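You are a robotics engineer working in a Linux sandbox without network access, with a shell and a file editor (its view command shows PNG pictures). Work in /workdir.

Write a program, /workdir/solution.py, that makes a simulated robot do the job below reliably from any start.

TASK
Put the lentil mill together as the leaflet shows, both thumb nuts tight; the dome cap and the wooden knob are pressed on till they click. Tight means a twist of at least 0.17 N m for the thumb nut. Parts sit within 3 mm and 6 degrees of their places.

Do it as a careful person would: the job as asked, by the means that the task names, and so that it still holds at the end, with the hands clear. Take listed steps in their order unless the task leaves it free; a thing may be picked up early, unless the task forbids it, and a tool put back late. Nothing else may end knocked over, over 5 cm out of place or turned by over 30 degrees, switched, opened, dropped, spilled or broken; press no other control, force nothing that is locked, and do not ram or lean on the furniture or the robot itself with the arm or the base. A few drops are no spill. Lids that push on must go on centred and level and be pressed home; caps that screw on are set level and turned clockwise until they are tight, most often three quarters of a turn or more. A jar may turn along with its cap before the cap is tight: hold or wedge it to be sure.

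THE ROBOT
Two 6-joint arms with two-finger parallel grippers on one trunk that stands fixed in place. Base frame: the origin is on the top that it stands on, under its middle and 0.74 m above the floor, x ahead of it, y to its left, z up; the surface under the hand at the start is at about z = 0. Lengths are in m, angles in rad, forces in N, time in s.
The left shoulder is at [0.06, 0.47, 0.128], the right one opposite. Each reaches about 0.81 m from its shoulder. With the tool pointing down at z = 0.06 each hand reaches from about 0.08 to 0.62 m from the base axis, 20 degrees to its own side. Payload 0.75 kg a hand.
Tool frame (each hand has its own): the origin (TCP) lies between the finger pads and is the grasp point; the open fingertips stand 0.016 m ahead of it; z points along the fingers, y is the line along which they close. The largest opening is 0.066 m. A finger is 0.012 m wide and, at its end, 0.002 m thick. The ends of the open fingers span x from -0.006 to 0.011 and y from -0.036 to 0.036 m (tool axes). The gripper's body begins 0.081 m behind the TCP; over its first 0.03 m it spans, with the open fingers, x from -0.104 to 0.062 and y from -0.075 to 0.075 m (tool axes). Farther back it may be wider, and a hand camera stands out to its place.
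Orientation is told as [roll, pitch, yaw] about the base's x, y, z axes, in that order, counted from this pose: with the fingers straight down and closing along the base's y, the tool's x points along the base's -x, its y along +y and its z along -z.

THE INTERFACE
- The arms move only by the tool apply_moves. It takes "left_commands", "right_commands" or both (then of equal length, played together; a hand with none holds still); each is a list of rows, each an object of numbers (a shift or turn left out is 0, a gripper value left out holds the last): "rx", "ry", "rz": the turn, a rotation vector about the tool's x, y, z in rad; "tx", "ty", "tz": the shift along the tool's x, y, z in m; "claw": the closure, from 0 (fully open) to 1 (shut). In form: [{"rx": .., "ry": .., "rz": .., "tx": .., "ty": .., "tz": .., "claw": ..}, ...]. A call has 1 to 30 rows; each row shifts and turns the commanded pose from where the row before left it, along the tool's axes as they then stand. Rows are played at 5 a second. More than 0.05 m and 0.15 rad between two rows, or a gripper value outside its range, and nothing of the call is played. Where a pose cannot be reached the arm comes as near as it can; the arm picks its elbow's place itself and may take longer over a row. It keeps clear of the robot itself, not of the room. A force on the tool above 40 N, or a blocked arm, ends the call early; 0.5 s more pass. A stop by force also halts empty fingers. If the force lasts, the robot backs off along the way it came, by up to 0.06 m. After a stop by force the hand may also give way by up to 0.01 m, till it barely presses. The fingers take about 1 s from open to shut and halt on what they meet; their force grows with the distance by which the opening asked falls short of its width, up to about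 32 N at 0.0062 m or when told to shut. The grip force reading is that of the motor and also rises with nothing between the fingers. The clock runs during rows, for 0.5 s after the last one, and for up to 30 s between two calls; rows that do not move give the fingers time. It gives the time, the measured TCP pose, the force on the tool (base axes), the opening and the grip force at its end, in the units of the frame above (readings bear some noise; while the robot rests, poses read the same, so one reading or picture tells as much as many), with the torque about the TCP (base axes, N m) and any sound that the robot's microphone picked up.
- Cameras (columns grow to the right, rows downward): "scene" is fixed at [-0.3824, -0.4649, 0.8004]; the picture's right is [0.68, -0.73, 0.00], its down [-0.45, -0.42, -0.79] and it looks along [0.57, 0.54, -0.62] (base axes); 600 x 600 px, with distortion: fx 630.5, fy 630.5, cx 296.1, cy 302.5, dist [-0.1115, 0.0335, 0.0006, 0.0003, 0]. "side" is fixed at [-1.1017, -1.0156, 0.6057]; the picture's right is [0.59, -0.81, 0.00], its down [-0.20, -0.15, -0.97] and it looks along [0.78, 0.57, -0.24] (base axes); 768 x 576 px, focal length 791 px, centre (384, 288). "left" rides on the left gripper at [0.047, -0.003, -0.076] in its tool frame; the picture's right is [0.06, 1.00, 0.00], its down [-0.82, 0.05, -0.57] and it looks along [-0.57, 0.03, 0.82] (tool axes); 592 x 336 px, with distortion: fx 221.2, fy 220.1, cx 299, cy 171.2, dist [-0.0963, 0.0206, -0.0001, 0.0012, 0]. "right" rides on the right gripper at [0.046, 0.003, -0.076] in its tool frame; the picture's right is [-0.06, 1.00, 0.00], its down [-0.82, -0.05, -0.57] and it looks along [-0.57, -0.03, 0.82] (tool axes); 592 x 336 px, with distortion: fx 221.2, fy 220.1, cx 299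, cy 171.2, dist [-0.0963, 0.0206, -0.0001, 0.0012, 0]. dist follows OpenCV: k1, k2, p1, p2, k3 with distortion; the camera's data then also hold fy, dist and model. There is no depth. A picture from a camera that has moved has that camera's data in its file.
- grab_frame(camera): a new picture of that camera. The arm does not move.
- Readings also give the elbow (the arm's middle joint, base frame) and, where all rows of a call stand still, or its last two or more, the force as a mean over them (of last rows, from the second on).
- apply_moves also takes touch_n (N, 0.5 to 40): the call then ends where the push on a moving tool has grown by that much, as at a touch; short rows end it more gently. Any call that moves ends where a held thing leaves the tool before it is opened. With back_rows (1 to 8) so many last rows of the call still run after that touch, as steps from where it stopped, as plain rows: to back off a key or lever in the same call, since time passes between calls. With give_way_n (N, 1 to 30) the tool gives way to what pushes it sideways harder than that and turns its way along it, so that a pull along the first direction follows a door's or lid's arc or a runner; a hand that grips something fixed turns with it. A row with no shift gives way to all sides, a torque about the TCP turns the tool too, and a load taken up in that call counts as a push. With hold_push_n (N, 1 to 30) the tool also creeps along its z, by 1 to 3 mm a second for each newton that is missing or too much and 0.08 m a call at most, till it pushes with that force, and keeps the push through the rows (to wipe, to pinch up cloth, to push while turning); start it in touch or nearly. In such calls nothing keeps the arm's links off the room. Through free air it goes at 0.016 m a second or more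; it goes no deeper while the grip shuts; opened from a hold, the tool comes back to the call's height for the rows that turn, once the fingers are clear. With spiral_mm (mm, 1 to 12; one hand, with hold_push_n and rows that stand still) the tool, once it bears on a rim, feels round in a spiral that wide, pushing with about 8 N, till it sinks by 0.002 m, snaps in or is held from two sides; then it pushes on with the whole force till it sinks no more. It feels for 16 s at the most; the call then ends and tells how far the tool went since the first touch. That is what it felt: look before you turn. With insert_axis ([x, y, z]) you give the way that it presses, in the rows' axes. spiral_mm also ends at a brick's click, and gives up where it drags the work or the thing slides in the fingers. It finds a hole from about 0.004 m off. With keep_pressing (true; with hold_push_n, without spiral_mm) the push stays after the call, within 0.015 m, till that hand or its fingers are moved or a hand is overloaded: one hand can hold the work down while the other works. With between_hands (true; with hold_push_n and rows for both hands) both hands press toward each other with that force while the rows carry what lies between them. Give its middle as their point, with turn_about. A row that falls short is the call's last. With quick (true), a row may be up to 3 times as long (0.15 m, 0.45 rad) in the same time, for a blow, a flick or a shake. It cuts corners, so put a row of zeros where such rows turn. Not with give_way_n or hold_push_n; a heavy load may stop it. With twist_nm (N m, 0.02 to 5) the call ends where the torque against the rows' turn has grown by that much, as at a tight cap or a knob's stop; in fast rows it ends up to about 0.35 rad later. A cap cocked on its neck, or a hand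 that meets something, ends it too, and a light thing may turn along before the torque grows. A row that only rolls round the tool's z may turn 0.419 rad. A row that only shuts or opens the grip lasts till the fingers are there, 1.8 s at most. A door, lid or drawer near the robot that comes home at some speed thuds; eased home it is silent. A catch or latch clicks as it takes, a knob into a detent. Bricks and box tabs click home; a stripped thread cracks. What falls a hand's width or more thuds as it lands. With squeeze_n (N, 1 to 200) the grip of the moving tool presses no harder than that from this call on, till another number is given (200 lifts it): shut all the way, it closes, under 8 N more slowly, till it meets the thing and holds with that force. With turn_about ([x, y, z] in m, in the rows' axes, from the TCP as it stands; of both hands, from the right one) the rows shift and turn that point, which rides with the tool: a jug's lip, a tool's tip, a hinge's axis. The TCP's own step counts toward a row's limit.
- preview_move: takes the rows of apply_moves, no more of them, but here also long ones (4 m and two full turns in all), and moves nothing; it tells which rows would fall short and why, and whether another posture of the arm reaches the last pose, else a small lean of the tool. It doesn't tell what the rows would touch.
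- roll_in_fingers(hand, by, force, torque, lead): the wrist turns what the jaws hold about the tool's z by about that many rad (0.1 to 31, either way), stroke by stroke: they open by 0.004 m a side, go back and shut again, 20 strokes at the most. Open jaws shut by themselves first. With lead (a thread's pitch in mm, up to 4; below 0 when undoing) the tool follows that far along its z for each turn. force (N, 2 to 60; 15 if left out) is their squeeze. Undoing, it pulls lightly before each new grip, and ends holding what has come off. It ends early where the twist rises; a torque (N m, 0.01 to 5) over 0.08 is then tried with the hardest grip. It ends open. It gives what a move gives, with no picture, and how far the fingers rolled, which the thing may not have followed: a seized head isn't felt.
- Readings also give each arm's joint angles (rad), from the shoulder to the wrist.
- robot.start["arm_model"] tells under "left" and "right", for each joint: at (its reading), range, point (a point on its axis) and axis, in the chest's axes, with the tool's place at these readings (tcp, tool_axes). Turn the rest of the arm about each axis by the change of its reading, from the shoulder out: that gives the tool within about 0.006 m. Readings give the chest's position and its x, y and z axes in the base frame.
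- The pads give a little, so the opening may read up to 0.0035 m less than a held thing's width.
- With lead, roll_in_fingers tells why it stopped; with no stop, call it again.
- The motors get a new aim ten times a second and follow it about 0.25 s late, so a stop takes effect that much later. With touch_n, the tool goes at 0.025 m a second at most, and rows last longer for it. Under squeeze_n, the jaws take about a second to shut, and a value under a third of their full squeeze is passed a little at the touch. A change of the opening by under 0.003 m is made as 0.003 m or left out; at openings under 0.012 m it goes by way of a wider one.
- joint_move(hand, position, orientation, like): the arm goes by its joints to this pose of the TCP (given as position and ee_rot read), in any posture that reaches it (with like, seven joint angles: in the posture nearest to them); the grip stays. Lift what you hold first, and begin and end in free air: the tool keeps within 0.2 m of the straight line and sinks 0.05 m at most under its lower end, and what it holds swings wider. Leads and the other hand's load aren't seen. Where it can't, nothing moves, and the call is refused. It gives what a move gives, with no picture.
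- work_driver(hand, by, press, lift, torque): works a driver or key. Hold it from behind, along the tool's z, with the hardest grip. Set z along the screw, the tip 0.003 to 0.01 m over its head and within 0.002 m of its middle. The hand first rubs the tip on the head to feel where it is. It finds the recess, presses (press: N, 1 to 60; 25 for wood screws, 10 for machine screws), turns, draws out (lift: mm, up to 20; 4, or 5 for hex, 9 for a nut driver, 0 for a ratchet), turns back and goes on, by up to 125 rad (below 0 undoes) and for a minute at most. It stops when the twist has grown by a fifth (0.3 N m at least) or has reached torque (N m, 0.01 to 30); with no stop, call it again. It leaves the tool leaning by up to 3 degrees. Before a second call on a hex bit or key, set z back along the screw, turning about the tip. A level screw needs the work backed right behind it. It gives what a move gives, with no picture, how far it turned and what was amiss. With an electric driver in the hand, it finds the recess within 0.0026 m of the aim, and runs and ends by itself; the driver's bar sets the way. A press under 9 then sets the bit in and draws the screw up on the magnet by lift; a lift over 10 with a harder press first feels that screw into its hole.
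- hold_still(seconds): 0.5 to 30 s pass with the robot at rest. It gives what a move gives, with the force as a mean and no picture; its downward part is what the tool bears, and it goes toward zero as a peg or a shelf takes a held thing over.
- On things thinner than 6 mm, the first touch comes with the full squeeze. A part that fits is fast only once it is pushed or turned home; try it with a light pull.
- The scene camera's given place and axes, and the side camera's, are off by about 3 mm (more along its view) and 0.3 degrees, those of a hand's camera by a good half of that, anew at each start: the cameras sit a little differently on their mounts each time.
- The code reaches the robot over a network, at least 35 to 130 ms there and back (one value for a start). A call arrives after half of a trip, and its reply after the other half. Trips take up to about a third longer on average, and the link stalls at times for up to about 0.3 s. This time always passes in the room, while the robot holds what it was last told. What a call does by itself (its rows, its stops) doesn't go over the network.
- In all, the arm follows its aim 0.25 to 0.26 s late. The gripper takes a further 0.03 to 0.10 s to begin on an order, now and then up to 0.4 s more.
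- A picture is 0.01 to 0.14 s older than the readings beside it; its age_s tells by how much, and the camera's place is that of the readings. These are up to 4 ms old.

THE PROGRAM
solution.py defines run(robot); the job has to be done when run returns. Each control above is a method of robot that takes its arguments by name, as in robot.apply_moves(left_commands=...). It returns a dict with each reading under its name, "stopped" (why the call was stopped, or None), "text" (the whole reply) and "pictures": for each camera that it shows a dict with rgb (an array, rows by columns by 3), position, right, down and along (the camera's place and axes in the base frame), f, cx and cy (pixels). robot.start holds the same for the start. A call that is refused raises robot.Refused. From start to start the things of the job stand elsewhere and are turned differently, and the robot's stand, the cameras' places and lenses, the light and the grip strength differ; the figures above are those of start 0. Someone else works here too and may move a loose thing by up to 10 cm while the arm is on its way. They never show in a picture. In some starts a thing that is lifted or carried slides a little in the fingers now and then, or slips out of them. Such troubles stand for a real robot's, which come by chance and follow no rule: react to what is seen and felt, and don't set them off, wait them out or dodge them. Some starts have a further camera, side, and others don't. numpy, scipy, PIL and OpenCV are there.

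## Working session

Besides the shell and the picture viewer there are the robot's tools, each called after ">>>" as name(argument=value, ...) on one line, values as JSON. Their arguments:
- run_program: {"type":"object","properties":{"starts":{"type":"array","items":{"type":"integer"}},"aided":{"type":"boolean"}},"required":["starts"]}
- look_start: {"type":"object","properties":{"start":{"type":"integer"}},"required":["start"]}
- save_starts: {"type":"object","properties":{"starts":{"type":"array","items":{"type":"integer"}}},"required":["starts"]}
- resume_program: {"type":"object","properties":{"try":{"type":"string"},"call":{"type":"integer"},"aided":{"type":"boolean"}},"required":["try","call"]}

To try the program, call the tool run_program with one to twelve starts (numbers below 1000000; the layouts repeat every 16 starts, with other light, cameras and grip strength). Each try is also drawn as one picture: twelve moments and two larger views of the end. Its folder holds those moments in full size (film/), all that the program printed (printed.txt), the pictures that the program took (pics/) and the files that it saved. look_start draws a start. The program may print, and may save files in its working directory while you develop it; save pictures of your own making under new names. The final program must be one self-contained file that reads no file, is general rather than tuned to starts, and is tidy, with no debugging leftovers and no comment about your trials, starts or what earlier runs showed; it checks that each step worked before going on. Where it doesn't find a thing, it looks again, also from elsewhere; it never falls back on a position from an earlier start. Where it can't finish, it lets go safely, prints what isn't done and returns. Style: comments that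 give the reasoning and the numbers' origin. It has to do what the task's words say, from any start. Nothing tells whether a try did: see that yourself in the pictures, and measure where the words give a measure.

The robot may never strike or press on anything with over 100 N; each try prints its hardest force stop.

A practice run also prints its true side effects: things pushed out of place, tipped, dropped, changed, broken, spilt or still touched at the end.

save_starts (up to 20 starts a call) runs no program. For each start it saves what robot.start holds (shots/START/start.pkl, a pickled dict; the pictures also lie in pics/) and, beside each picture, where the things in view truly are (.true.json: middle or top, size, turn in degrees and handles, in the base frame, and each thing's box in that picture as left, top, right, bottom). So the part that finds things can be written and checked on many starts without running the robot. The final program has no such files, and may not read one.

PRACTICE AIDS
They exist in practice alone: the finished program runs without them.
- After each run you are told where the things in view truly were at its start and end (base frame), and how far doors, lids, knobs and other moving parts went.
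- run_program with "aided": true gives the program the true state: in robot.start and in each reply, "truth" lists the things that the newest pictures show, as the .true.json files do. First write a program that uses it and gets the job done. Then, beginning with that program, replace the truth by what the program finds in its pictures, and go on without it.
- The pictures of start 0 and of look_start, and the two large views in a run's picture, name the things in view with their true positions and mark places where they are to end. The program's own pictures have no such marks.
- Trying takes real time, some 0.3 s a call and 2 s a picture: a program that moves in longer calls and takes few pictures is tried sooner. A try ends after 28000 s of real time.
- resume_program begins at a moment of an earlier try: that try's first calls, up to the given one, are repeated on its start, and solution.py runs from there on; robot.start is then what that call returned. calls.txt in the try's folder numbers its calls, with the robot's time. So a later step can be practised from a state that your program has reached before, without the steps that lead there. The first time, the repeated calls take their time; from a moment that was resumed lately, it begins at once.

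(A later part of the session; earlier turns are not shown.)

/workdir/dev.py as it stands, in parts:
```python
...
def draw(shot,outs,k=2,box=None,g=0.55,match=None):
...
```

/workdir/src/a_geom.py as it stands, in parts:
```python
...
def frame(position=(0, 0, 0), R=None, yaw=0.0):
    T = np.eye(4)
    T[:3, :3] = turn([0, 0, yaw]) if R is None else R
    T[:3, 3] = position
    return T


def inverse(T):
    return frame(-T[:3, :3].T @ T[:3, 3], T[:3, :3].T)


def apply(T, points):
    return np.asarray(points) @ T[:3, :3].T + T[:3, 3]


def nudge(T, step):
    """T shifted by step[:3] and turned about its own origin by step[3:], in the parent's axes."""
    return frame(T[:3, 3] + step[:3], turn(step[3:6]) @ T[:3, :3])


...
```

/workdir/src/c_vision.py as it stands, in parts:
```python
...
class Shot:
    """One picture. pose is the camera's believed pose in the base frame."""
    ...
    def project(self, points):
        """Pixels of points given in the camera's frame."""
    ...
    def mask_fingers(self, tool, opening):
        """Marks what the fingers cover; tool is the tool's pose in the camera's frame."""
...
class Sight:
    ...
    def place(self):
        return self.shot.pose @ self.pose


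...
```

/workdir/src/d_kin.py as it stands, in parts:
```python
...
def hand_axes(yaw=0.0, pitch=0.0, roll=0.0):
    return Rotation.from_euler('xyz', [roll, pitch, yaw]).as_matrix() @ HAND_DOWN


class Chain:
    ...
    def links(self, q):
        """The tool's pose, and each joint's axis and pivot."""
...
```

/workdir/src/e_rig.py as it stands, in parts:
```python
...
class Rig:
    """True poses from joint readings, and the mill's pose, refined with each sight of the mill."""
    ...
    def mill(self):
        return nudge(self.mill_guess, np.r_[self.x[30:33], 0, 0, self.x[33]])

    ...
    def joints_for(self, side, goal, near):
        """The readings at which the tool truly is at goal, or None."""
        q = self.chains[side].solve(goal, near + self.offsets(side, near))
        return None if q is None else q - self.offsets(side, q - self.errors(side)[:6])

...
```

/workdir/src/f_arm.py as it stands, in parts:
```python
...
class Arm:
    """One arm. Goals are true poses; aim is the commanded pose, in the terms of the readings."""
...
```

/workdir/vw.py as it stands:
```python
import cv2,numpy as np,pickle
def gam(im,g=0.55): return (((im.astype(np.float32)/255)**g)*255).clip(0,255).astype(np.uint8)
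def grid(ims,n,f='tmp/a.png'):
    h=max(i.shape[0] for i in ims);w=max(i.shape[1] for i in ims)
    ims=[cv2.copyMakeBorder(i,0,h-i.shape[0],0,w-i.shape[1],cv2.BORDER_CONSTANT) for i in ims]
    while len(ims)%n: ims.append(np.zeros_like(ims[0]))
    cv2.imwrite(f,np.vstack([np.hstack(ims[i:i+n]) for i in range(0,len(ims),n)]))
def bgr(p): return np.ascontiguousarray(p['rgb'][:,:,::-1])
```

```bash
cd /workdir; for s in 0 2; do cat runs/006_start$s/dev.txt | cut -c1-200; done; for s in 5 7 8 12; do grep -E "^rig|short|unreach" runs/006_start$s/dev.txt | cut -c1-260; done
```

```text
mill 0.707 [346.3 123.1  -0. ]
mill left 0.77 779 [  3.5  -2.2   0.2  22.  -26.8 -31.4]
mill left 0.782 723 [ 2.9  1.  -0.1 -0.2 -2.5  1.1]
mill left 0.696 840 [-1.5  0.3 -1.1  1.4 -0.4 -3. ]
mill left 0.741 914 [ 1.4 -0.8  1.6  1.5 -2.4 -0.9]
mill left 0.744 729 [-0.1  0.4  0.1  6.  -3.7  2.5]
mill left 0.728 658 [ 0.3  0.3  0.4  3.8 -3.5  1.9]
mill left 0.66 586 [ 0.2  0.   0.2  1.3 -1.8 -0.9]
mill left 0.674 618 [0.  0.1 0.2 3.6 0.1 0.5]
survey left 0.472 114 [ 15.7  21.   -1.6  -8.9 -29.8  -3.4]
survey left 0.745 742 [ 0.6 -1.1  0.1 -4.2 -3.3 -0.8]
survey left 0.689 543 [ 0.3 -0.6 -0.5 -0.3 -5.3 -1.9]
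survey left 0.697 615 [-0.6 -0.6  0.1 -1.7  0.8 -3.5]
survey right 0.633 529 [-4.6 10.1  3.7 18.2 -0.6 23.8]
survey right 0.627 537 [-0.6  0.6  0.7  1.6 11.   4.3]
survey right 0.815 62 [-0.6 -1.1  2.8  1.7 10.4 -2.8]
mill right 0.56 899 [ 0.4  2.2 -0.6 -0.5 -2.9 -3.4]
mill right 0.609 761 [-0.3 -0.8 -0.7 -2.6 -1.5  1.1]
mill right 0.559 886 [ 0.4 -0.5 -0.5  1.1 -4.1 -0.8]
mill right 0.585 796 [-0.6 -0.4 -0.1 -1.2  0.9 -1.1]
rig [-0.5 -0.6 -0.2  1.8  0.6  1.4] [ 0.2 -0.2  0.1 -0.7  0.7  1.4] [1.  1.8 1. ] [ 1.1  0.7 -1.6] [342.6 119.3   3.1]
short None nd out of reach, approached as far as the arm can: row 15 (row 15: the arm would meet the robot's body; short by 0.013 m and 0.017 rad)
right joints allow a turn about the tool's z of: [2.967, -2.967]
chest position: [-0.0, 0.0, 0.1281]
chest axes: [[1.0, 0.0, 0.0], [0.0, 1.0, 0.0], [0.0, 0.0, 1.0]]
short None t hand out of reach, approached as far as the arm can: row 1 (row 1: the arm would meet the robot's body; short by 0.011 m and 0.0 rad)
right joints allow a turn about the tool's z of: [2.967, -2.967]
chest position: [-0.0, 0.0, 0.1281]
chest axes: [[1.0, 0.0, 0.0], [0.0, 1.0, 0.0], [0.0, 0.0, 1.0]]
short None hand out of reach, approached as far as the arm can: row 2 (row 2: the arm would meet the robot's body; short by 0.001 m and 0.052 rad)
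right joints allow a turn about the tool's z of: [3.142, -2.793]
chest position: [-0.0, 0.0, 0.1281]
chest axes: [[1.0, 0.0, 0.0], [0.0, 1.0, 0.0], [0.0, 0.0, 1.0]]
short None ht hand out of reach, approached as far as the arm can: row 2 (row 2: the arm would meet the robot's body; short by 0.006 m and 0.087 rad)
right joints allow a turn about the tool's z of: [3.142, 0.0]
chest position: [-0.0, 0.0, 0.1281]
chest axes: [[1.0, 0.0, 0.0], [0.0, 1.0, 0.0], [0.0, 0.0, 1.0]]
short None hand out of reach, approached as far as the arm can: row 3 (row 3: the arm would meet the robot's body; short by 0.001 m and 0.087 rad)
right joints allow a turn about the tool's z of: [2.967, -2.967]
chest position: [-0.0, 0.0, 0.1281]
chest axes: [[1.0, 0.0, 0.0], [0.0, 1.0, 0.0], [0.0, 0.0, 1.0]]
short None ht hand out of reach, approached as far as the arm can: row 3 (row 3: the arm would meet the robot's body; short by 0.008 m and 0.122 rad)
right joints allow a turn about the tool's z of: [2.793, 0.0]
chest position: [-0.0, 0.0, 0.1281]
chest axes: [[1.0, 0.0, 0.0], [0.0, 1.0, 0.0], [0.0, 0.0, 1.0]]
short None nd out of reach, approached as far as the arm can: row 12 (row 12: the arm would meet the robot's body; short by 0.015 m and 0.122 rad)
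right joints allow a turn about the tool's z of: [2.793, -0.698]
chest position: [-0.0, 0.0, 0.1281]
chest axes: [[1.0, 0.0, 0.0], [0.0, 1.0, 0.0], [0.0, 0.0, 1.0]]
short None hand out of reach, approached as far as the arm can: row 1 (row 1: the arm would meet the robot's body; short by 0.008 m and 0.017 rad)
right joints allow a turn about the tool's z of: [2.967, -0.873]
chest position: [-0.0, 0.0, 0.1281]
chest axes: [[1.0, 0.0, 0.0], [0.0, 1.0, 0.0], [0.0, 0.0, 1.0]]
short None ht hand out of reach, approached as far as the arm can: row 3 (row 3: the arm would meet the robot's body; short by 0.002 m and 0.122 rad)
right joints allow a turn about the tool's z of: [2.967, 0.0]
chest position: [-0.0, 0.0, 0.1281]
chest axes: [[1.0, 0.0, 0.0], [0.0, 1.0, 0.0], [0.0, 0.0, 1.0]]
short None hand out of reach, approached as far as the arm can: row 3 (row 3: the arm would meet the robot's body; short by 0.007 m and 0.122 rad)
right joints allow a turn about the tool's z of: [3.142, -2.793]
chest position: [-0.0, 0.0, 0.1281]
chest axes: [[1.0, 0.0, 0.0], [0.0, 1.0, 0.0], [0.0, 0.0, 1.0]]
short None hand out of reach, approached as far as the arm can: row 4 (row 4: the arm would meet the robot's body; short by 0.001 m and 0.105 rad)
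right joints allow a turn about the tool's z of: [2.793, -3.142]
chest position: [-0.0, 0.0, 0.1281]
chest axes: [[1.0, 0.0, 0.0], [0.0, 1.0, 0.0], [0.0, 0.0, 1.0]]
short None ght hand out of reach, approached as far as the arm can: row 3 (row 3: the arm would meet the robot's body; short by 0.005 m and 0.07 rad)
right joints allow a turn about the tool's z of: [2.618, 0.0]
chest position: [-0.0, 0.0, 0.1281]
chest axes: [[1.0, 0.0, 0.0], [0.0, 1.0, 0.0], [0.0, 0.0, 1.0]]
mill 0.587 [340.3  63.3  -0. ]
mill left 0.67 802 [  5.5  -0.7   1.6 -18.7 -13.6 -33.3]
mill left 0.707 701 [-0.  -1.2  0.2 -2.2 -3.4  0.5]
mill left 0.637 841 [-0.5  0.   0.1  7.7  0.  -2.5]
mill left 0.649 904 [ 0.7 -0.2 -0.3  0.3 -1.5  1.5]
mill left 0.625 674 [-0.1  0.4 -0.1  1.8  5.   1. ]
mill left 0.624 650 [ 0.2 -0.1  0.1  0.  -1.3  2. ]
unreachable left [344.2  42.8 134.1]
mill left 0.703 593 [-0.3  0.1  0.2  2.2  4.3 -0.1]
survey left 0.274 48 [ 13.5   0.9   0.5  -8.1 -29.7   4.9]
survey left 0.661 719 [-1.1 -1.  -0.7 -7.6 -1.5  0.1]
survey left 0.601 437 [ 0.2 -1.2 -0.7 -1.5  4.2  6.3]
short stopped in row 8 (left hand): the arm was blocked (upper arm on something outside); the commanded pose is now the measured one osition: [0.0, -0.0002, 0.128]
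chest axes: [[1.0, -0.0001, 0.0], [0.0001, 1.0, 0.0001], [0.0, -0.0001, 1.0]]
hardest press of base, trunk or arm so far: 45 N
stops so far: 1
stopped in row 8 (left hand): the arm was blocked (upper arm on something outside); the commanded pose is now the measured one
survey right 0.614 30 [ 26.8  31.6  62.9 100.   44.  -30.1]
survey right 0.335 771 [-20.5  35.1 -10.2  34.4  27.4  41.3]
survey right 0.297 622 [-14.6  28.5 -14.1  16.3   2.9  20.2]
survey right 0.398 72 [ -9.4  -9.9  -6.8 -26.4  21.2  56.4]
mill right 0.67 900 [-3.9  5.6  5.4 29.2 25.8 35.7]
mill right 0.718 763 [-0.  -0.1  0.2  0.6 -0.2 -0.9]
mill right 0.675 938 [-0.2 -0.4 -0.3  2.3  2.6  2.6]
mill right 0.697 819 [-0.4  1.1  0.6  0.6  1.9  0.2]
rig [-0.3  0.  -0.1  0.2  1.3  1.6] [ 1.3  1.2 -0.3 -3.8  0.8  3.8] [-1.2 -0.8  0.5] [-0.1  1.3  0.1] [343.   70.5   0.5]
short stopped in row 10 (left hand): the arm was blocked (upper arm on something outside); the commanded pose is now the measured one  [0.0, -0.0002, 0.128]
chest axes: [[1.0, 0.0001, 0.0001], [-0.0001, 1.0, 0.0002], [-0.0001, -0.0002, 1.0]]
hardest press of base, trunk or arm so far: 45 N
stops so far: 2
stopped in row 10 (left hand): the arm was blocked (upper arm on something outside); the commanded pose is now the measured one
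short stopped in row 4 (left hand): the arm was blocked (upper arm on something outside); the commanded pose is now the measured one osition: [0.0, -0.0002, 0.128]
chest axes: [[1.0, 0.0, -0.0001], [0.0, 1.0, 0.0002], [0.0001, -0.0002, 1.0]]
hardest press of base, trunk or arm so far: 47 N
stops so far: 3
stopped in row 4 (left hand): the arm was blocked (upper arm on something outside); the commanded pose is now the measured one
unreachable left [341.9  41.7 133.2]
short stopped in row 8 (left hand): the arm was blocked (upper arm on something outside); the commanded pose is now the measured one  position: [-0.0001, -0.0001, 0.1279]
rig [-1.1 -0.6  0.5  2.2  1.4  0.3] [-0.5 -1.5  1.   3.1 -0.   1.6] [-0.6  0.7 -0.4] [ 0.6  1.1 -2.1] [341.   71.4   2. ]
short None .7, -0.035, 1.798, -0.159]
right_elbow: [0.016, -0.4639, 0.4311]
short None .7, -0.035, 1.798, -0.159]
right_elbow: [0.016, -0.4639, 0.4311]
short None .7, -0.035, 1.798, -0.159]
right_elbow: [0.016, -0.4639, 0.4311]
short None .7, -0.035, 1.798, -0.159]
right_elbow: [0.016, -0.4639, 0.4311]
short None .7, -0.035, 1.798, -0.159]
right_elbow: [0.016, -0.4639, 0.4311]
short None .7, -0.035, 1.798, -0.159]
right_elbow: [0.016, -0.4639, 0.4311]
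unreachable left [347.8  40.4 134.1]
short stopped in row 6 (left hand): the arm was blocked (upper arm on something outside); the commanded pose is now the measured one eft upper arm leant on something, up to 28 N
rig [-0.4 -0.4  0.1  1.5 -1.  -3.3] [ 1.   0.3 -0.2 -3.   0.  -4.3] [ 1.1 -0.3 -1. ] [-0.   1.9 -0.2] [345.9  69.    1.2]
short None ached as far as the arm can: row 10 (row 10: the arm would meet the robot's body; short by 0.017 m and 0.122 rad)
right joints allow a turn about the tool's z of: [2.443, -3.491]
short None approached as far as the arm can: row 1 (row 1: the arm would meet the robot's body; short by 0.006 m and 0.035 rad)
right joints allow a turn about the tool's z of: [2.443, 0.0]
short None roached as far as the arm can: row 2 (row 2: the arm would meet the robot's body; short by 0.006 m and 0.122 rad)
right joints allow a turn about the tool's z of: [2.443, -0.698]
short None roached as far as the arm can: row 2 (row 2: the arm would meet the robot's body; short by 0.009 m and 0.122 rad)
right joints allow a turn about the tool's z of: [2.443, -0.524]
short None roached as far as the arm can: row 1 (row 1: the arm would meet the robot's body; short by 0.009 m and 0.052 rad)
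right joints allow a turn about the tool's z of: [2.443, -3.491]
short None proached as far as the arm can: row 1 (row 1: the arm would meet the robot's body; short by 0.01 m and 0.052 rad)
right joints allow a turn about the tool's z of: [2.443, -3.491]
rig [-1.9 -0.4  1.3  1.8  1.4  4.4] [ 1.9  0.   0.5 -2.  -3.4 -0.6] [ 0.7 -0.4 -4. ] [ 0.  -0.4  2.2] [340.6 176.    0.7]
unreachable left [343.4  34.7 134.2]
short stopped in row 5 (left hand): the arm was blocked (upper arm on something outside); the commanded pose is now the measured one he left upper arm leant on something, up to 29 N
rig [-2.  -0.6  0.   5.4 -0.7 -2.4] [-0.1 -1.   1.1  0.8 -2.3  2.6] [-2.3 -1.2  1. ] [-2.8  0.5 -1.1] [348.   68.2   1.6]
short stopped in row 4 (left hand): the arm was blocked (upper arm on something outside); the commanded pose is now the measured one 73 N
short stopped in row 8 (left hand): the arm was blocked (upper arm on something outside); the commanded pose is now the measured one chest position: [0.0001, -0.0, 0.128]
short stopped in row 4 (left hand): the arm was blocked (upper arm on something outside); the commanded pose is now the measured one chest position: [0.0001, -0.0, 0.128]
short None 0, 1.698, 0.012, 1.838, -0.183]
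right_elbow: [0.013, -0.4629, 0.4298]
short None 0, 1.698, 0.012, 1.838, -0.183]
right_elbow: [0.013, -0.4629, 0.4298]
short None 0, 1.698, 0.012, 1.838, -0.183]
right_elbow: [0.013, -0.4629, 0.4298]
short None 0, 1.698, 0.012, 1.838, -0.183]
right_elbow: [0.013, -0.4629, 0.4298]
short None 0, 1.698, 0.012, 1.838, -0.183]
right_elbow: [0.013, -0.4629, 0.4298]
short None 0, 1.698, 0.012, 1.838, -0.183]
right_elbow: [0.013, -0.4629, 0.4298]
short None  the arm would meet the robot's body; short by 0.008 m and 0.07 rad)
right joints allow a turn about the tool's z of: [2.618, -3.316]
short None the arm would meet the robot's body; short by 0.006 m and 0.035 rad)
right joints allow a turn about the tool's z of: [2.618, -1.222]
short None 2: the arm would meet the robot's body; short by 0.005 m and 0.122 rad)
right joints allow a turn about the tool's z of: [2.618, 0.0]
short None 2: the arm would meet the robot's body; short by 0.006 m and 0.105 rad)
right joints allow a turn about the tool's z of: [2.618, 0.0]
short None the arm would meet the robot's body; short by 0.004 m and 0.035 rad)
right joints allow a turn about the tool's z of: [2.618, -3.316]
short None the arm would meet the robot's body; short by 0.005 m and 0.035 rad)
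right joints allow a turn about the tool's z of: [2.618, -0.873]
```

View /workdir/runs/006_start2/film.png

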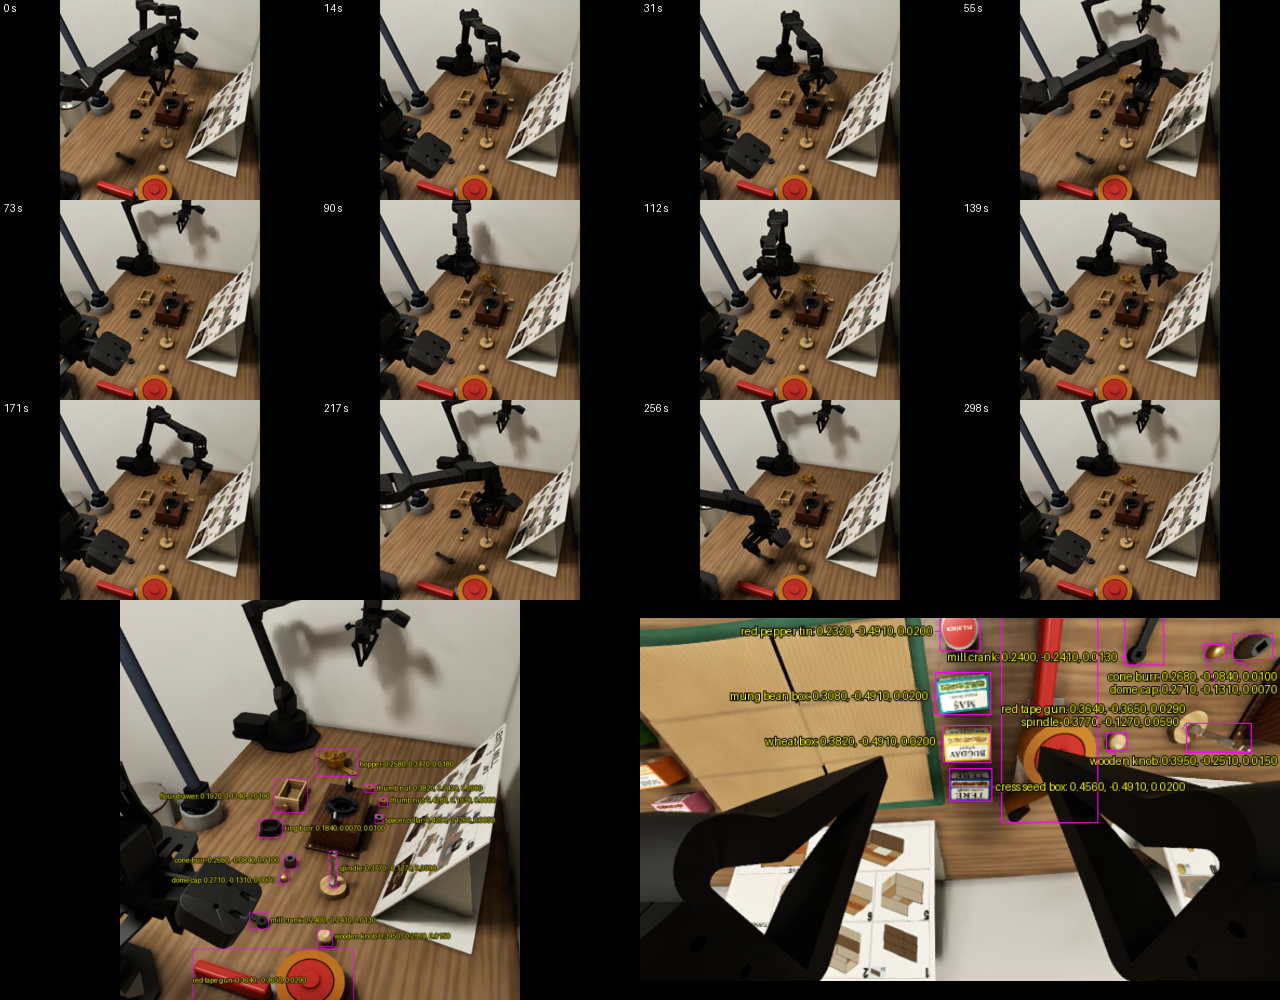

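```bash
cd /workdir && ls runs/006_start2 | head -20; head -c 1500 runs/006_start2/calls.txt; echo; grep -n -i "block" runs/006_start*/calls.txt | cut -c1-300 | head -20; cat runs/006_start12/printed.txt | head
```

```text
calls.txt
dev.txt
film
film.png
pics
printed.txt
rig.pkl
shots.pkl
solution.py
1 2.8 s apply_moves
2 6.4 s apply_moves
3 6.5 s grab_frame
4 10.2 s apply_moves
5 10.3 s grab_frame
6 13.8 s apply_moves
7 13.9 s grab_frame
8 16.4 s apply_moves
9 16.5 s grab_frame
10 19.9 s apply_moves
11 20.0 s grab_frame
12 23.5 s apply_moves
13 23.6 s grab_frame
14 26.2 s apply_moves
15 26.3 s grab_frame
16 31.4 s apply_moves
17 31.4 s grab_frame
18 34.3 s apply_moves
19 34.4 s grab_frame
20 36.4 s apply_moves
21 36.5 s grab_frame
22 38.8 s apply_moves
23 38.9 s grab_frame
24 41.1 s apply_moves
25 41.9 s joint_move
26 44.7 s apply_moves
27 48.4 s apply_moves
28 48.4 s grab_frame
29 50.7 s apply_moves
30 50.8 s grab_frame
31 52.9 s apply_moves
32 53.0 s grab_frame
33 55.0 s apply_moves
34 55.1 s grab_frame
35 58.6 s apply_moves
36 58.7 s grab_frame
37 61.4 s apply_moves
38 61.5 s grab_frame
39 65.2 s apply_moves
40 65.3 s grab_frame
41 67.9 s apply_moves
42 68.0 s grab_frame
43 72.1 s apply_moves
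44 73.1 s apply_moves
45 76.3 s apply_moves
46 77.7 s apply_moves
47 77.8 s grab_frame
48 78.8 s apply_moves
49 82.0 s apply_moves
50 83.8 s apply_moves
51 83.9 s grab_frame
52 85.3 s apply_moves
53 90.3 s apply_moves
54 92.3 s apply_moves
55 92.4 s grab_frame
56 94.0 s apply_moves
57 96.8 s apply_moves
58 98.6 s apply_moves
59 98.7 s grab_frame
60 100.1 s apply_moves
61 103.3 s apply_moves
62 105.3 s apply_moves
63 105.4 s grab_frame
64 107.0 s apply_moves
65 112.1 s apply_moves
66 114.1 s apply_moves
67 114.1 s grab_frame
68 115.8 s apply_moves
69 119.8 s apply_moves
70 121.2 s
```

View /workdir/start0/pics/000_side.png

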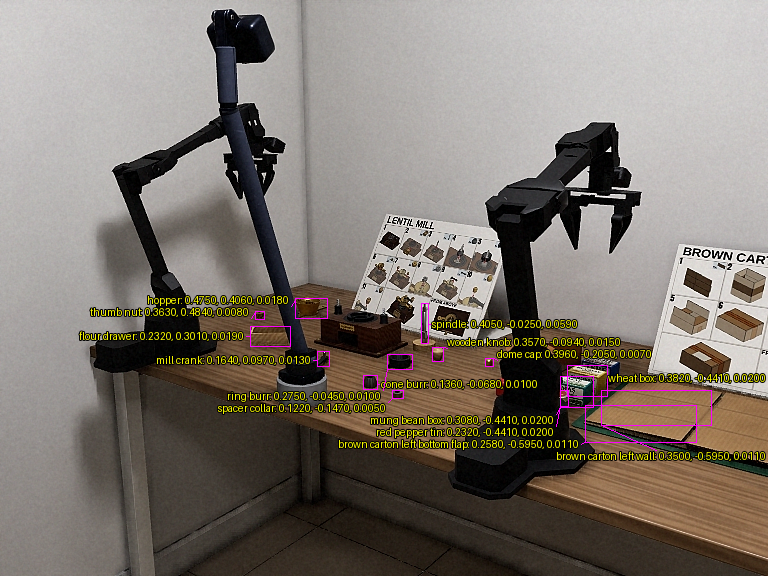

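```bash
cd /workdir && cat >> dev.py <<'EOF'
def load6(run,tags=None):
    out=[]
    with open(f'runs/{run}/shots.pkl','rb') as f:
        while True:
            try: d=pickle.load(f)
            except EOFError: break
            if tags and d['tag'] not in tags: continue
            P=d['pose'];s=Shot(dict(rgb=cv2.imdecode(d['png'],1),f=d['focal'][0],fy=d['focal'][1],cx=d['centre'][0],cy=d['centre'][1],dist=d['dist'],position=P[:3,3],right=P[:3,0],down=P[:3,1],along=P[:3,2]))
            for k,v in d.items():
                if k not in('png','focal','centre','dist','pose'): setattr(s,k,v)
            s.run=run
            if s.side: s.mask_fingers(inverse(s.pose)@s.tool,s.opening)
            out.append(s)
    return out
def load_rig(run):
    d=pickle.load(open(f'runs/{run}/rig.pkl','rb'));rig=Rig(d['start']);rig.x=d['x'].copy();rig.mill_guess=nudge(d['mill'],-np.r_[d['x'][30:33],0,0,d['x'][33]]);return rig,d
EOF
cat > t1.py <<'EOF'
from dev import *
for st in (0,2,5,7,8,12):
    run=f'006_start{st}';rig,d=load_rig(run);S=load6(run)
    class Rb: start=d['start']
    L=Arm(Rb,'left',rig)
    q=L.joints_for(frame((0.12,0.25,0.25),hand_axes(0,0.15)))
    print(st,'mill y',rig.mill[1,3].round(3),'goal elbow',L.chain.links(q)[2][2],q[:3])
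    E=[(L.chain.links(s.q)[2][2],s.tag,s.q[:3]) for s in S if s.side=='left']
    for e in sorted(E,key=lambda e:-e[0][1])[:3]: print('    ',e)
EOF
python t1.py
```

```text
0 mill y 0.119 goal elbow [0.038 0.525 0.428] [ 1.192 -0.39   1.906]
     (array([0.037, 0.526, 0.428]), 'survey', array([ 1.191, -0.396,  1.911]))
     (array([0.025, 0.508, 0.429]), 'mill', array([ 0.82 , -0.367,  2.161]))
     (array([0.038, 0.491, 0.432]), 'flour drawer', array([ 0.78 , -0.296,  2.278]))
2 mill y 0.071 goal elbow [0.037 0.527 0.428] [ 1.188 -0.4    1.905]
     (array([0.025, 0.493, 0.431]), 'hopper', array([ 0.58 , -0.332,  2.316]))
     (array([0.05 , 0.484, 0.433]), 'mill', array([ 0.938, -0.253,  2.046]))
     (array([0.04 , 0.482, 0.433]), 'hopper', array([ 0.558, -0.274,  2.419]))
5 mill y 0.071 goal elbow [0.039 0.525 0.428] [ 1.202 -0.389  1.897]
     (array([0.011, 0.488, 0.429]), 'hopper', array([ 0.361, -0.367,  2.677]))
     (array([0.05 , 0.484, 0.433]), 'mill', array([ 0.963, -0.254,  2.048]))
     (array([0.051, 0.481, 0.433]), 'survey', array([ 0.89 , -0.242,  1.755]))
7 mill y 0.069 goal elbow [0.038 0.526 0.428] [ 1.19  -0.393  1.9  ]
     (array([0.035, 0.483, 0.433]), 'hopper', array([ 0.469, -0.289,  2.614]))
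     (array([0.049, 0.483, 0.434]), 'survey', array([ 0.877, -0.25 ,  1.767]))
     (array([0.051, 0.482, 0.434]), 'mill', array([ 0.935, -0.244,  2.039]))
8 mill y 0.176 goal elbow [0.039 0.526 0.428] [ 1.216 -0.393  1.885]
     (array([0.027, 0.561, 0.418]), 'flour drawer', array([ 1.223, -0.518,  2.751]))
     (array([-0.137,  0.555,  0.346]), 'hopper', array([ 0.407, -0.972,  2.925]))
     (array([-0.017,  0.531,  0.418]), 'mill', array([ 0.669, -0.523,  2.246]))
12 mill y 0.068 goal elbow [0.04  0.525 0.428] [ 1.218 -0.389  1.9  ]
     (array([-0.004,  0.506,  0.425]), 'hopper', array([ 0.512, -0.439,  2.403]))
     (array([0.01 , 0.496, 0.429]), 'hopper', array([ 0.478, -0.381,  2.511]))
     (array([0.017, 0.495, 0.43 ]), 'hopper', array([ 0.529, -0.361,  2.52 ]))
```

```bash
cd /workdir
cat vw.py; cat > t2.py <<'EOF'
from dev import *
name=sys.argv[1];W=int(sys.argv[2]);k=float(sys.argv[3]);sts=eval(sys.argv[4]);ims=[]
for st in sts:
    run=f'006_start{st}';rig,d=load_rig(run)
    for s in load6(run,[name])[:4]:
        rig.place(s);c=s.project(apply(inverse(s.pose),np.array(s.truth['centre'])))
        ims.append(draw(s,[],k,(c[0],c[1],W,W)))
print(s.truth)
grid(ims,int(sys.argv[5]))
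EOF
python t2.py "hopper" 300 1.3 "(0,5)" 4
```

```text
import cv2,numpy as np,pickle
def gam(im,g=0.55): return (((im.astype(np.float32)/255)**g)*255).clip(0,255).astype(np.uint8)
def grid(ims,n,f='tmp/a.png'):
    h=max(i.shape[0] for i in ims);w=max(i.shape[1] for i in ims)
    ims=[cv2.copyMakeBorder(i,0,h-i.shape[0],0,w-i.shape[1],cv2.BORDER_CONSTANT) for i in ims]
    while len(ims)%n: ims.append(np.zeros_like(ims[0]))
    cv2.imwrite(f,np.vstack([np.hstack(ims[i:i+n]) for i in range(0,len(ims),n)]))
def bgr(p): return np.ascontiguousarray(p['rgb'][:,:,::-1])
{'name': 'hopper', 'centre': [0.338, 0.375, 0.018], 'size': [0.162, 0.071, 0.036], 'yaw': -124.0, 'tilt': 0, 'foot_top_z': [0.0, 0.036]}
```

View /workdir/tmp/a.png

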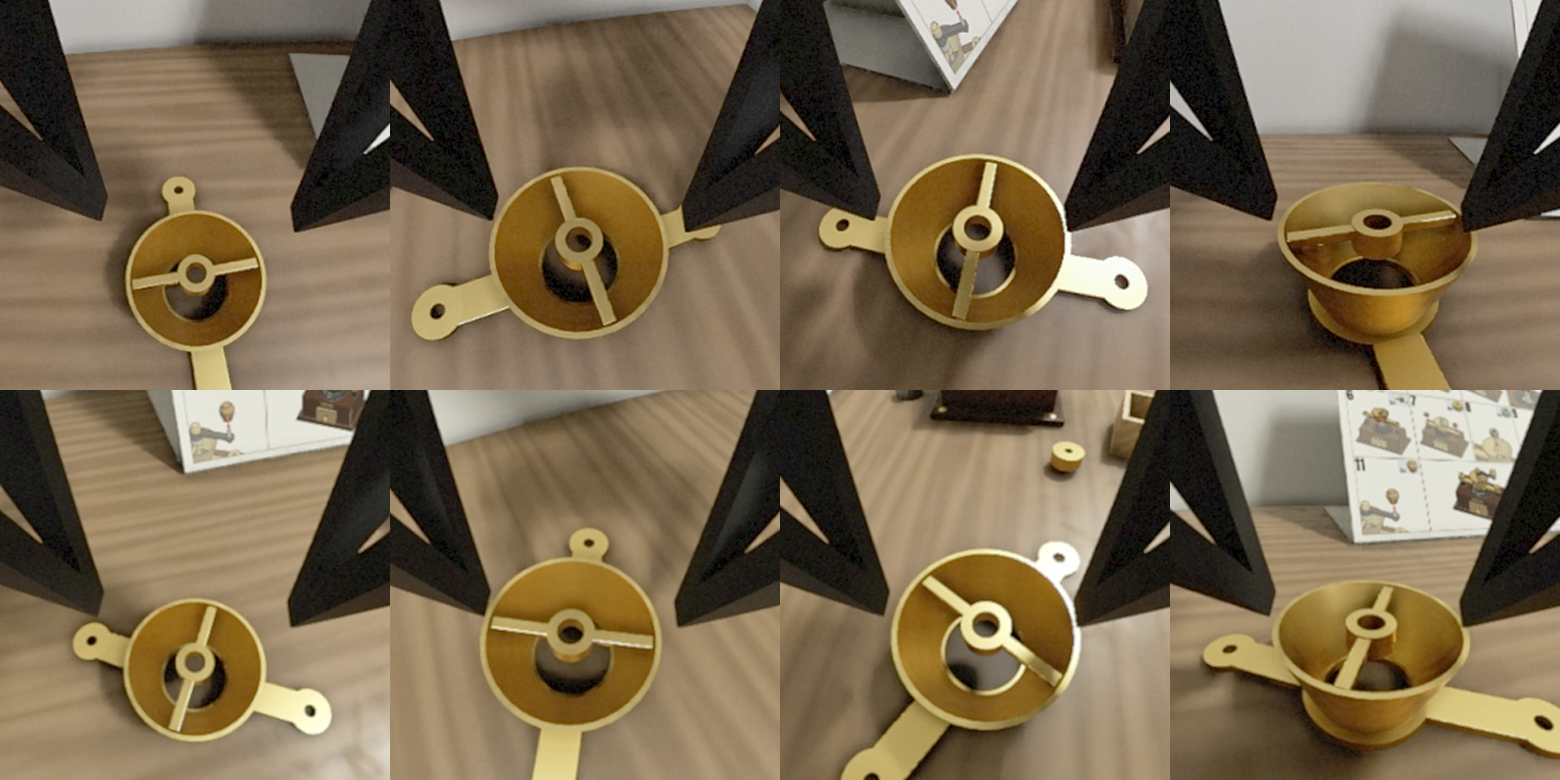

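```bash
cd /workdir && cat > t2.py <<'EOF'
from dev import *
ims=[]
for name,W,sts in eval(sys.argv[1]):
  for st in sts:
    run=f'006_start{st}';rig,d=load_rig(run)
    for s in load6(run,[name])[1:4]:
        rig.place(s);c=s.project(apply(inverse(s.pose),np.array(s.truth['centre'])))
        ims.append(draw(s,[],int(sys.argv[3])/W,(c[0],c[1],W,W)))
  print(s.truth)
grid(ims,int(sys.argv[2]))
EOF
python t2.py "[('cone burr',90,(12,)),('ring burr',150,(12,)),('spacer collar',70,(12,)),('thumb nut',70,(7,)),('dome cap',60,(5,)),('wooden knob',90,(2,)),('mill crank',200,(2,7))]" 6 260
```

```text
{'name': 'cone burr', 'centre': [0.462, -0.251, 0.01], 'size': [0.029, 0.029, 0.02], 'yaw': -24.0, 'tilt': 0, 'foot_top_z': [0.0, 0.02]}
{'name': 'ring burr', 'centre': [0.352, -0.155, 0.01], 'size': [0.047, 0.062, 0.02], 'yaw': 4.0, 'tilt': 0, 'foot_top_z': [0.0, 0.02]}
{'name': 'spacer collar', 'centre': [0.45, -0.159, 0.005], 'size': [0.02, 0.021, 0.01], 'yaw': 113.0, 'tilt': 0, 'foot_top_z': [0.0, 0.01]}
{'name': 'thumb nut', 'centre': [0.324, 0.438, 0.008], 'size': [0.023, 0.024, 0.015], 'yaw': -154.0, 'tilt': 0, 'foot_top_z': [0.0, 0.015]}
{'name': 'dome cap', 'centre': [0.527, -0.212, 0.007], 'size': [0.017, 0.017, 0.014], 'yaw': 142.0, 'tilt': 0, 'foot_top_z': [0.0, 0.015]}
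{'name': 'wooden knob', 'centre': [0.395, -0.251, 0.015], 'size': [0.027, 0.026, 0.029], 'yaw': 77.0, 'tilt': 0, 'foot_top_z': [0.0, 0.029]}
{'name': 'mill crank', 'centre': [0.382, -0.239, 0.013], 'size': [0.083, 0.021, 0.025], 'yaw': -29.0, 'tilt': 0, 'foot_top_z': [0.0, 0.025]}
```

View /workdir/tmp/a.png

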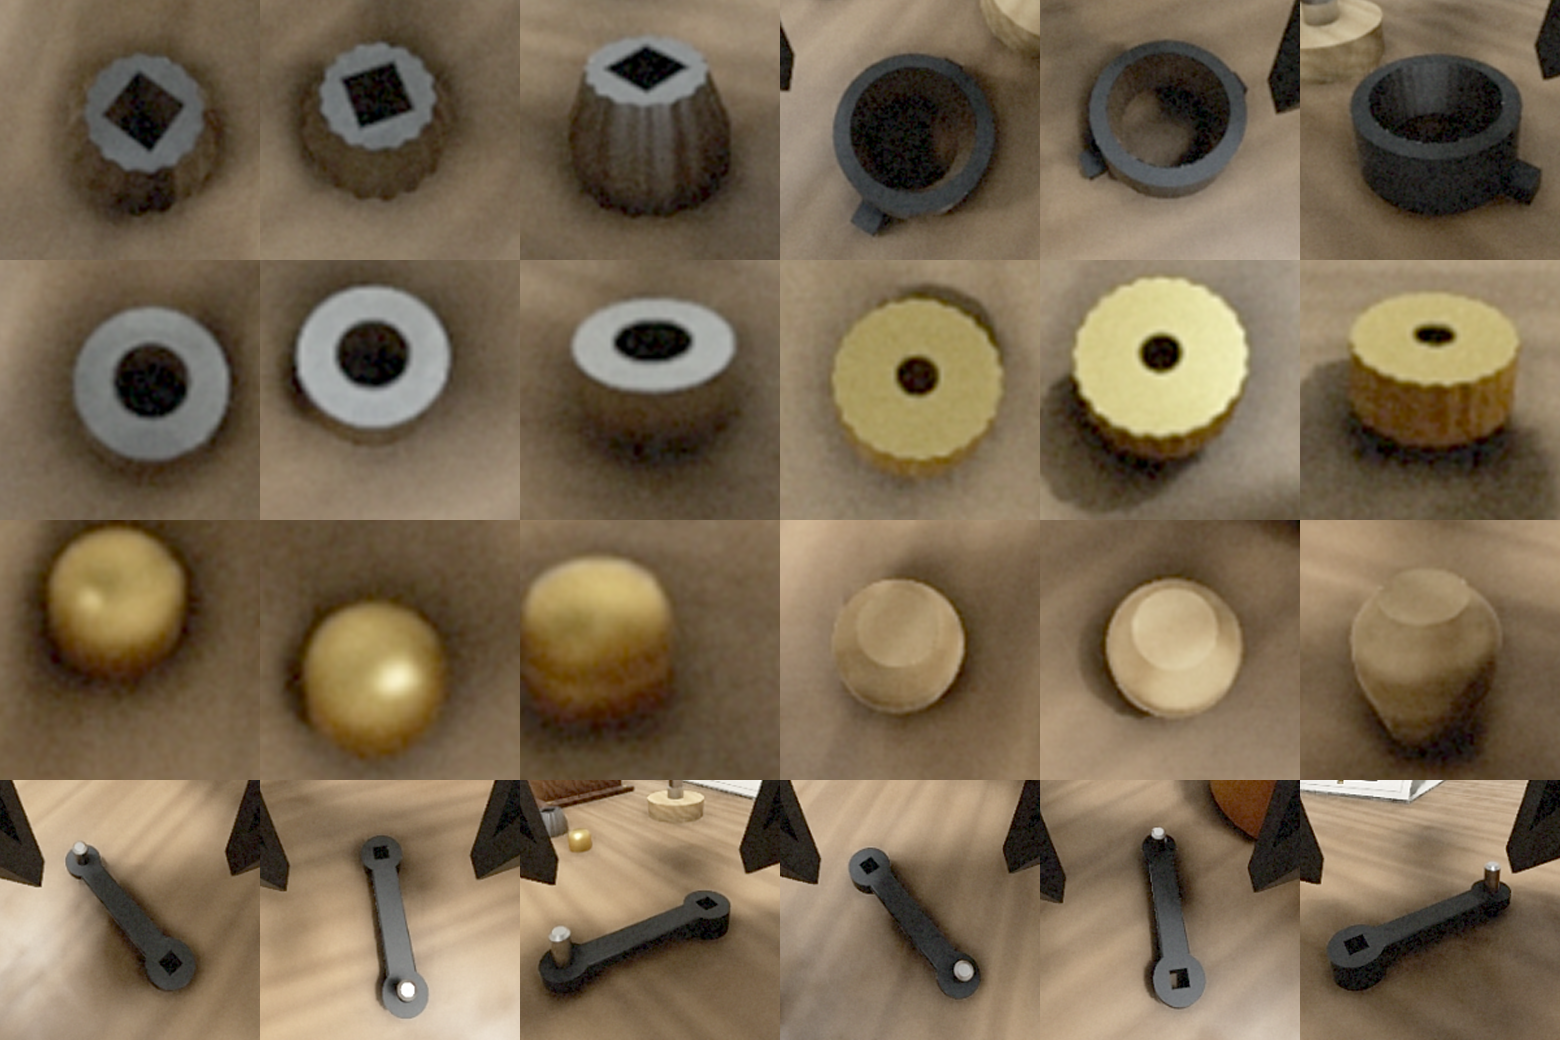

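```bash
cd /workdir && python t2.py "[('flour drawer',320,(0,7)),('spindle',320,(2,12))]" 3 420; cp tmp/a.png tmp/b.png; python - <<'EOF'
import cv2
a=cv2.imread('/workdir/tmp/b.png');print(a.shape)
EOF
```

```text
{'name': 'flour drawer', 'centre': [0.208, 0.161, 0.019], 'size': [0.066, 0.111, 0.037], 'yaw': -161.0, 'tilt': 0, 'foot_top_z': [0.0, 0.037]}
{'name': 'spindle', 'centre': [0.367, -0.077, 0.059], 'size': [0.016, 0.016, 0.108], 'yaw': -89.0, 'tilt': 0, 'foot_top_z': [0.005, 0.113]}
(1260, 1260, 3)
```

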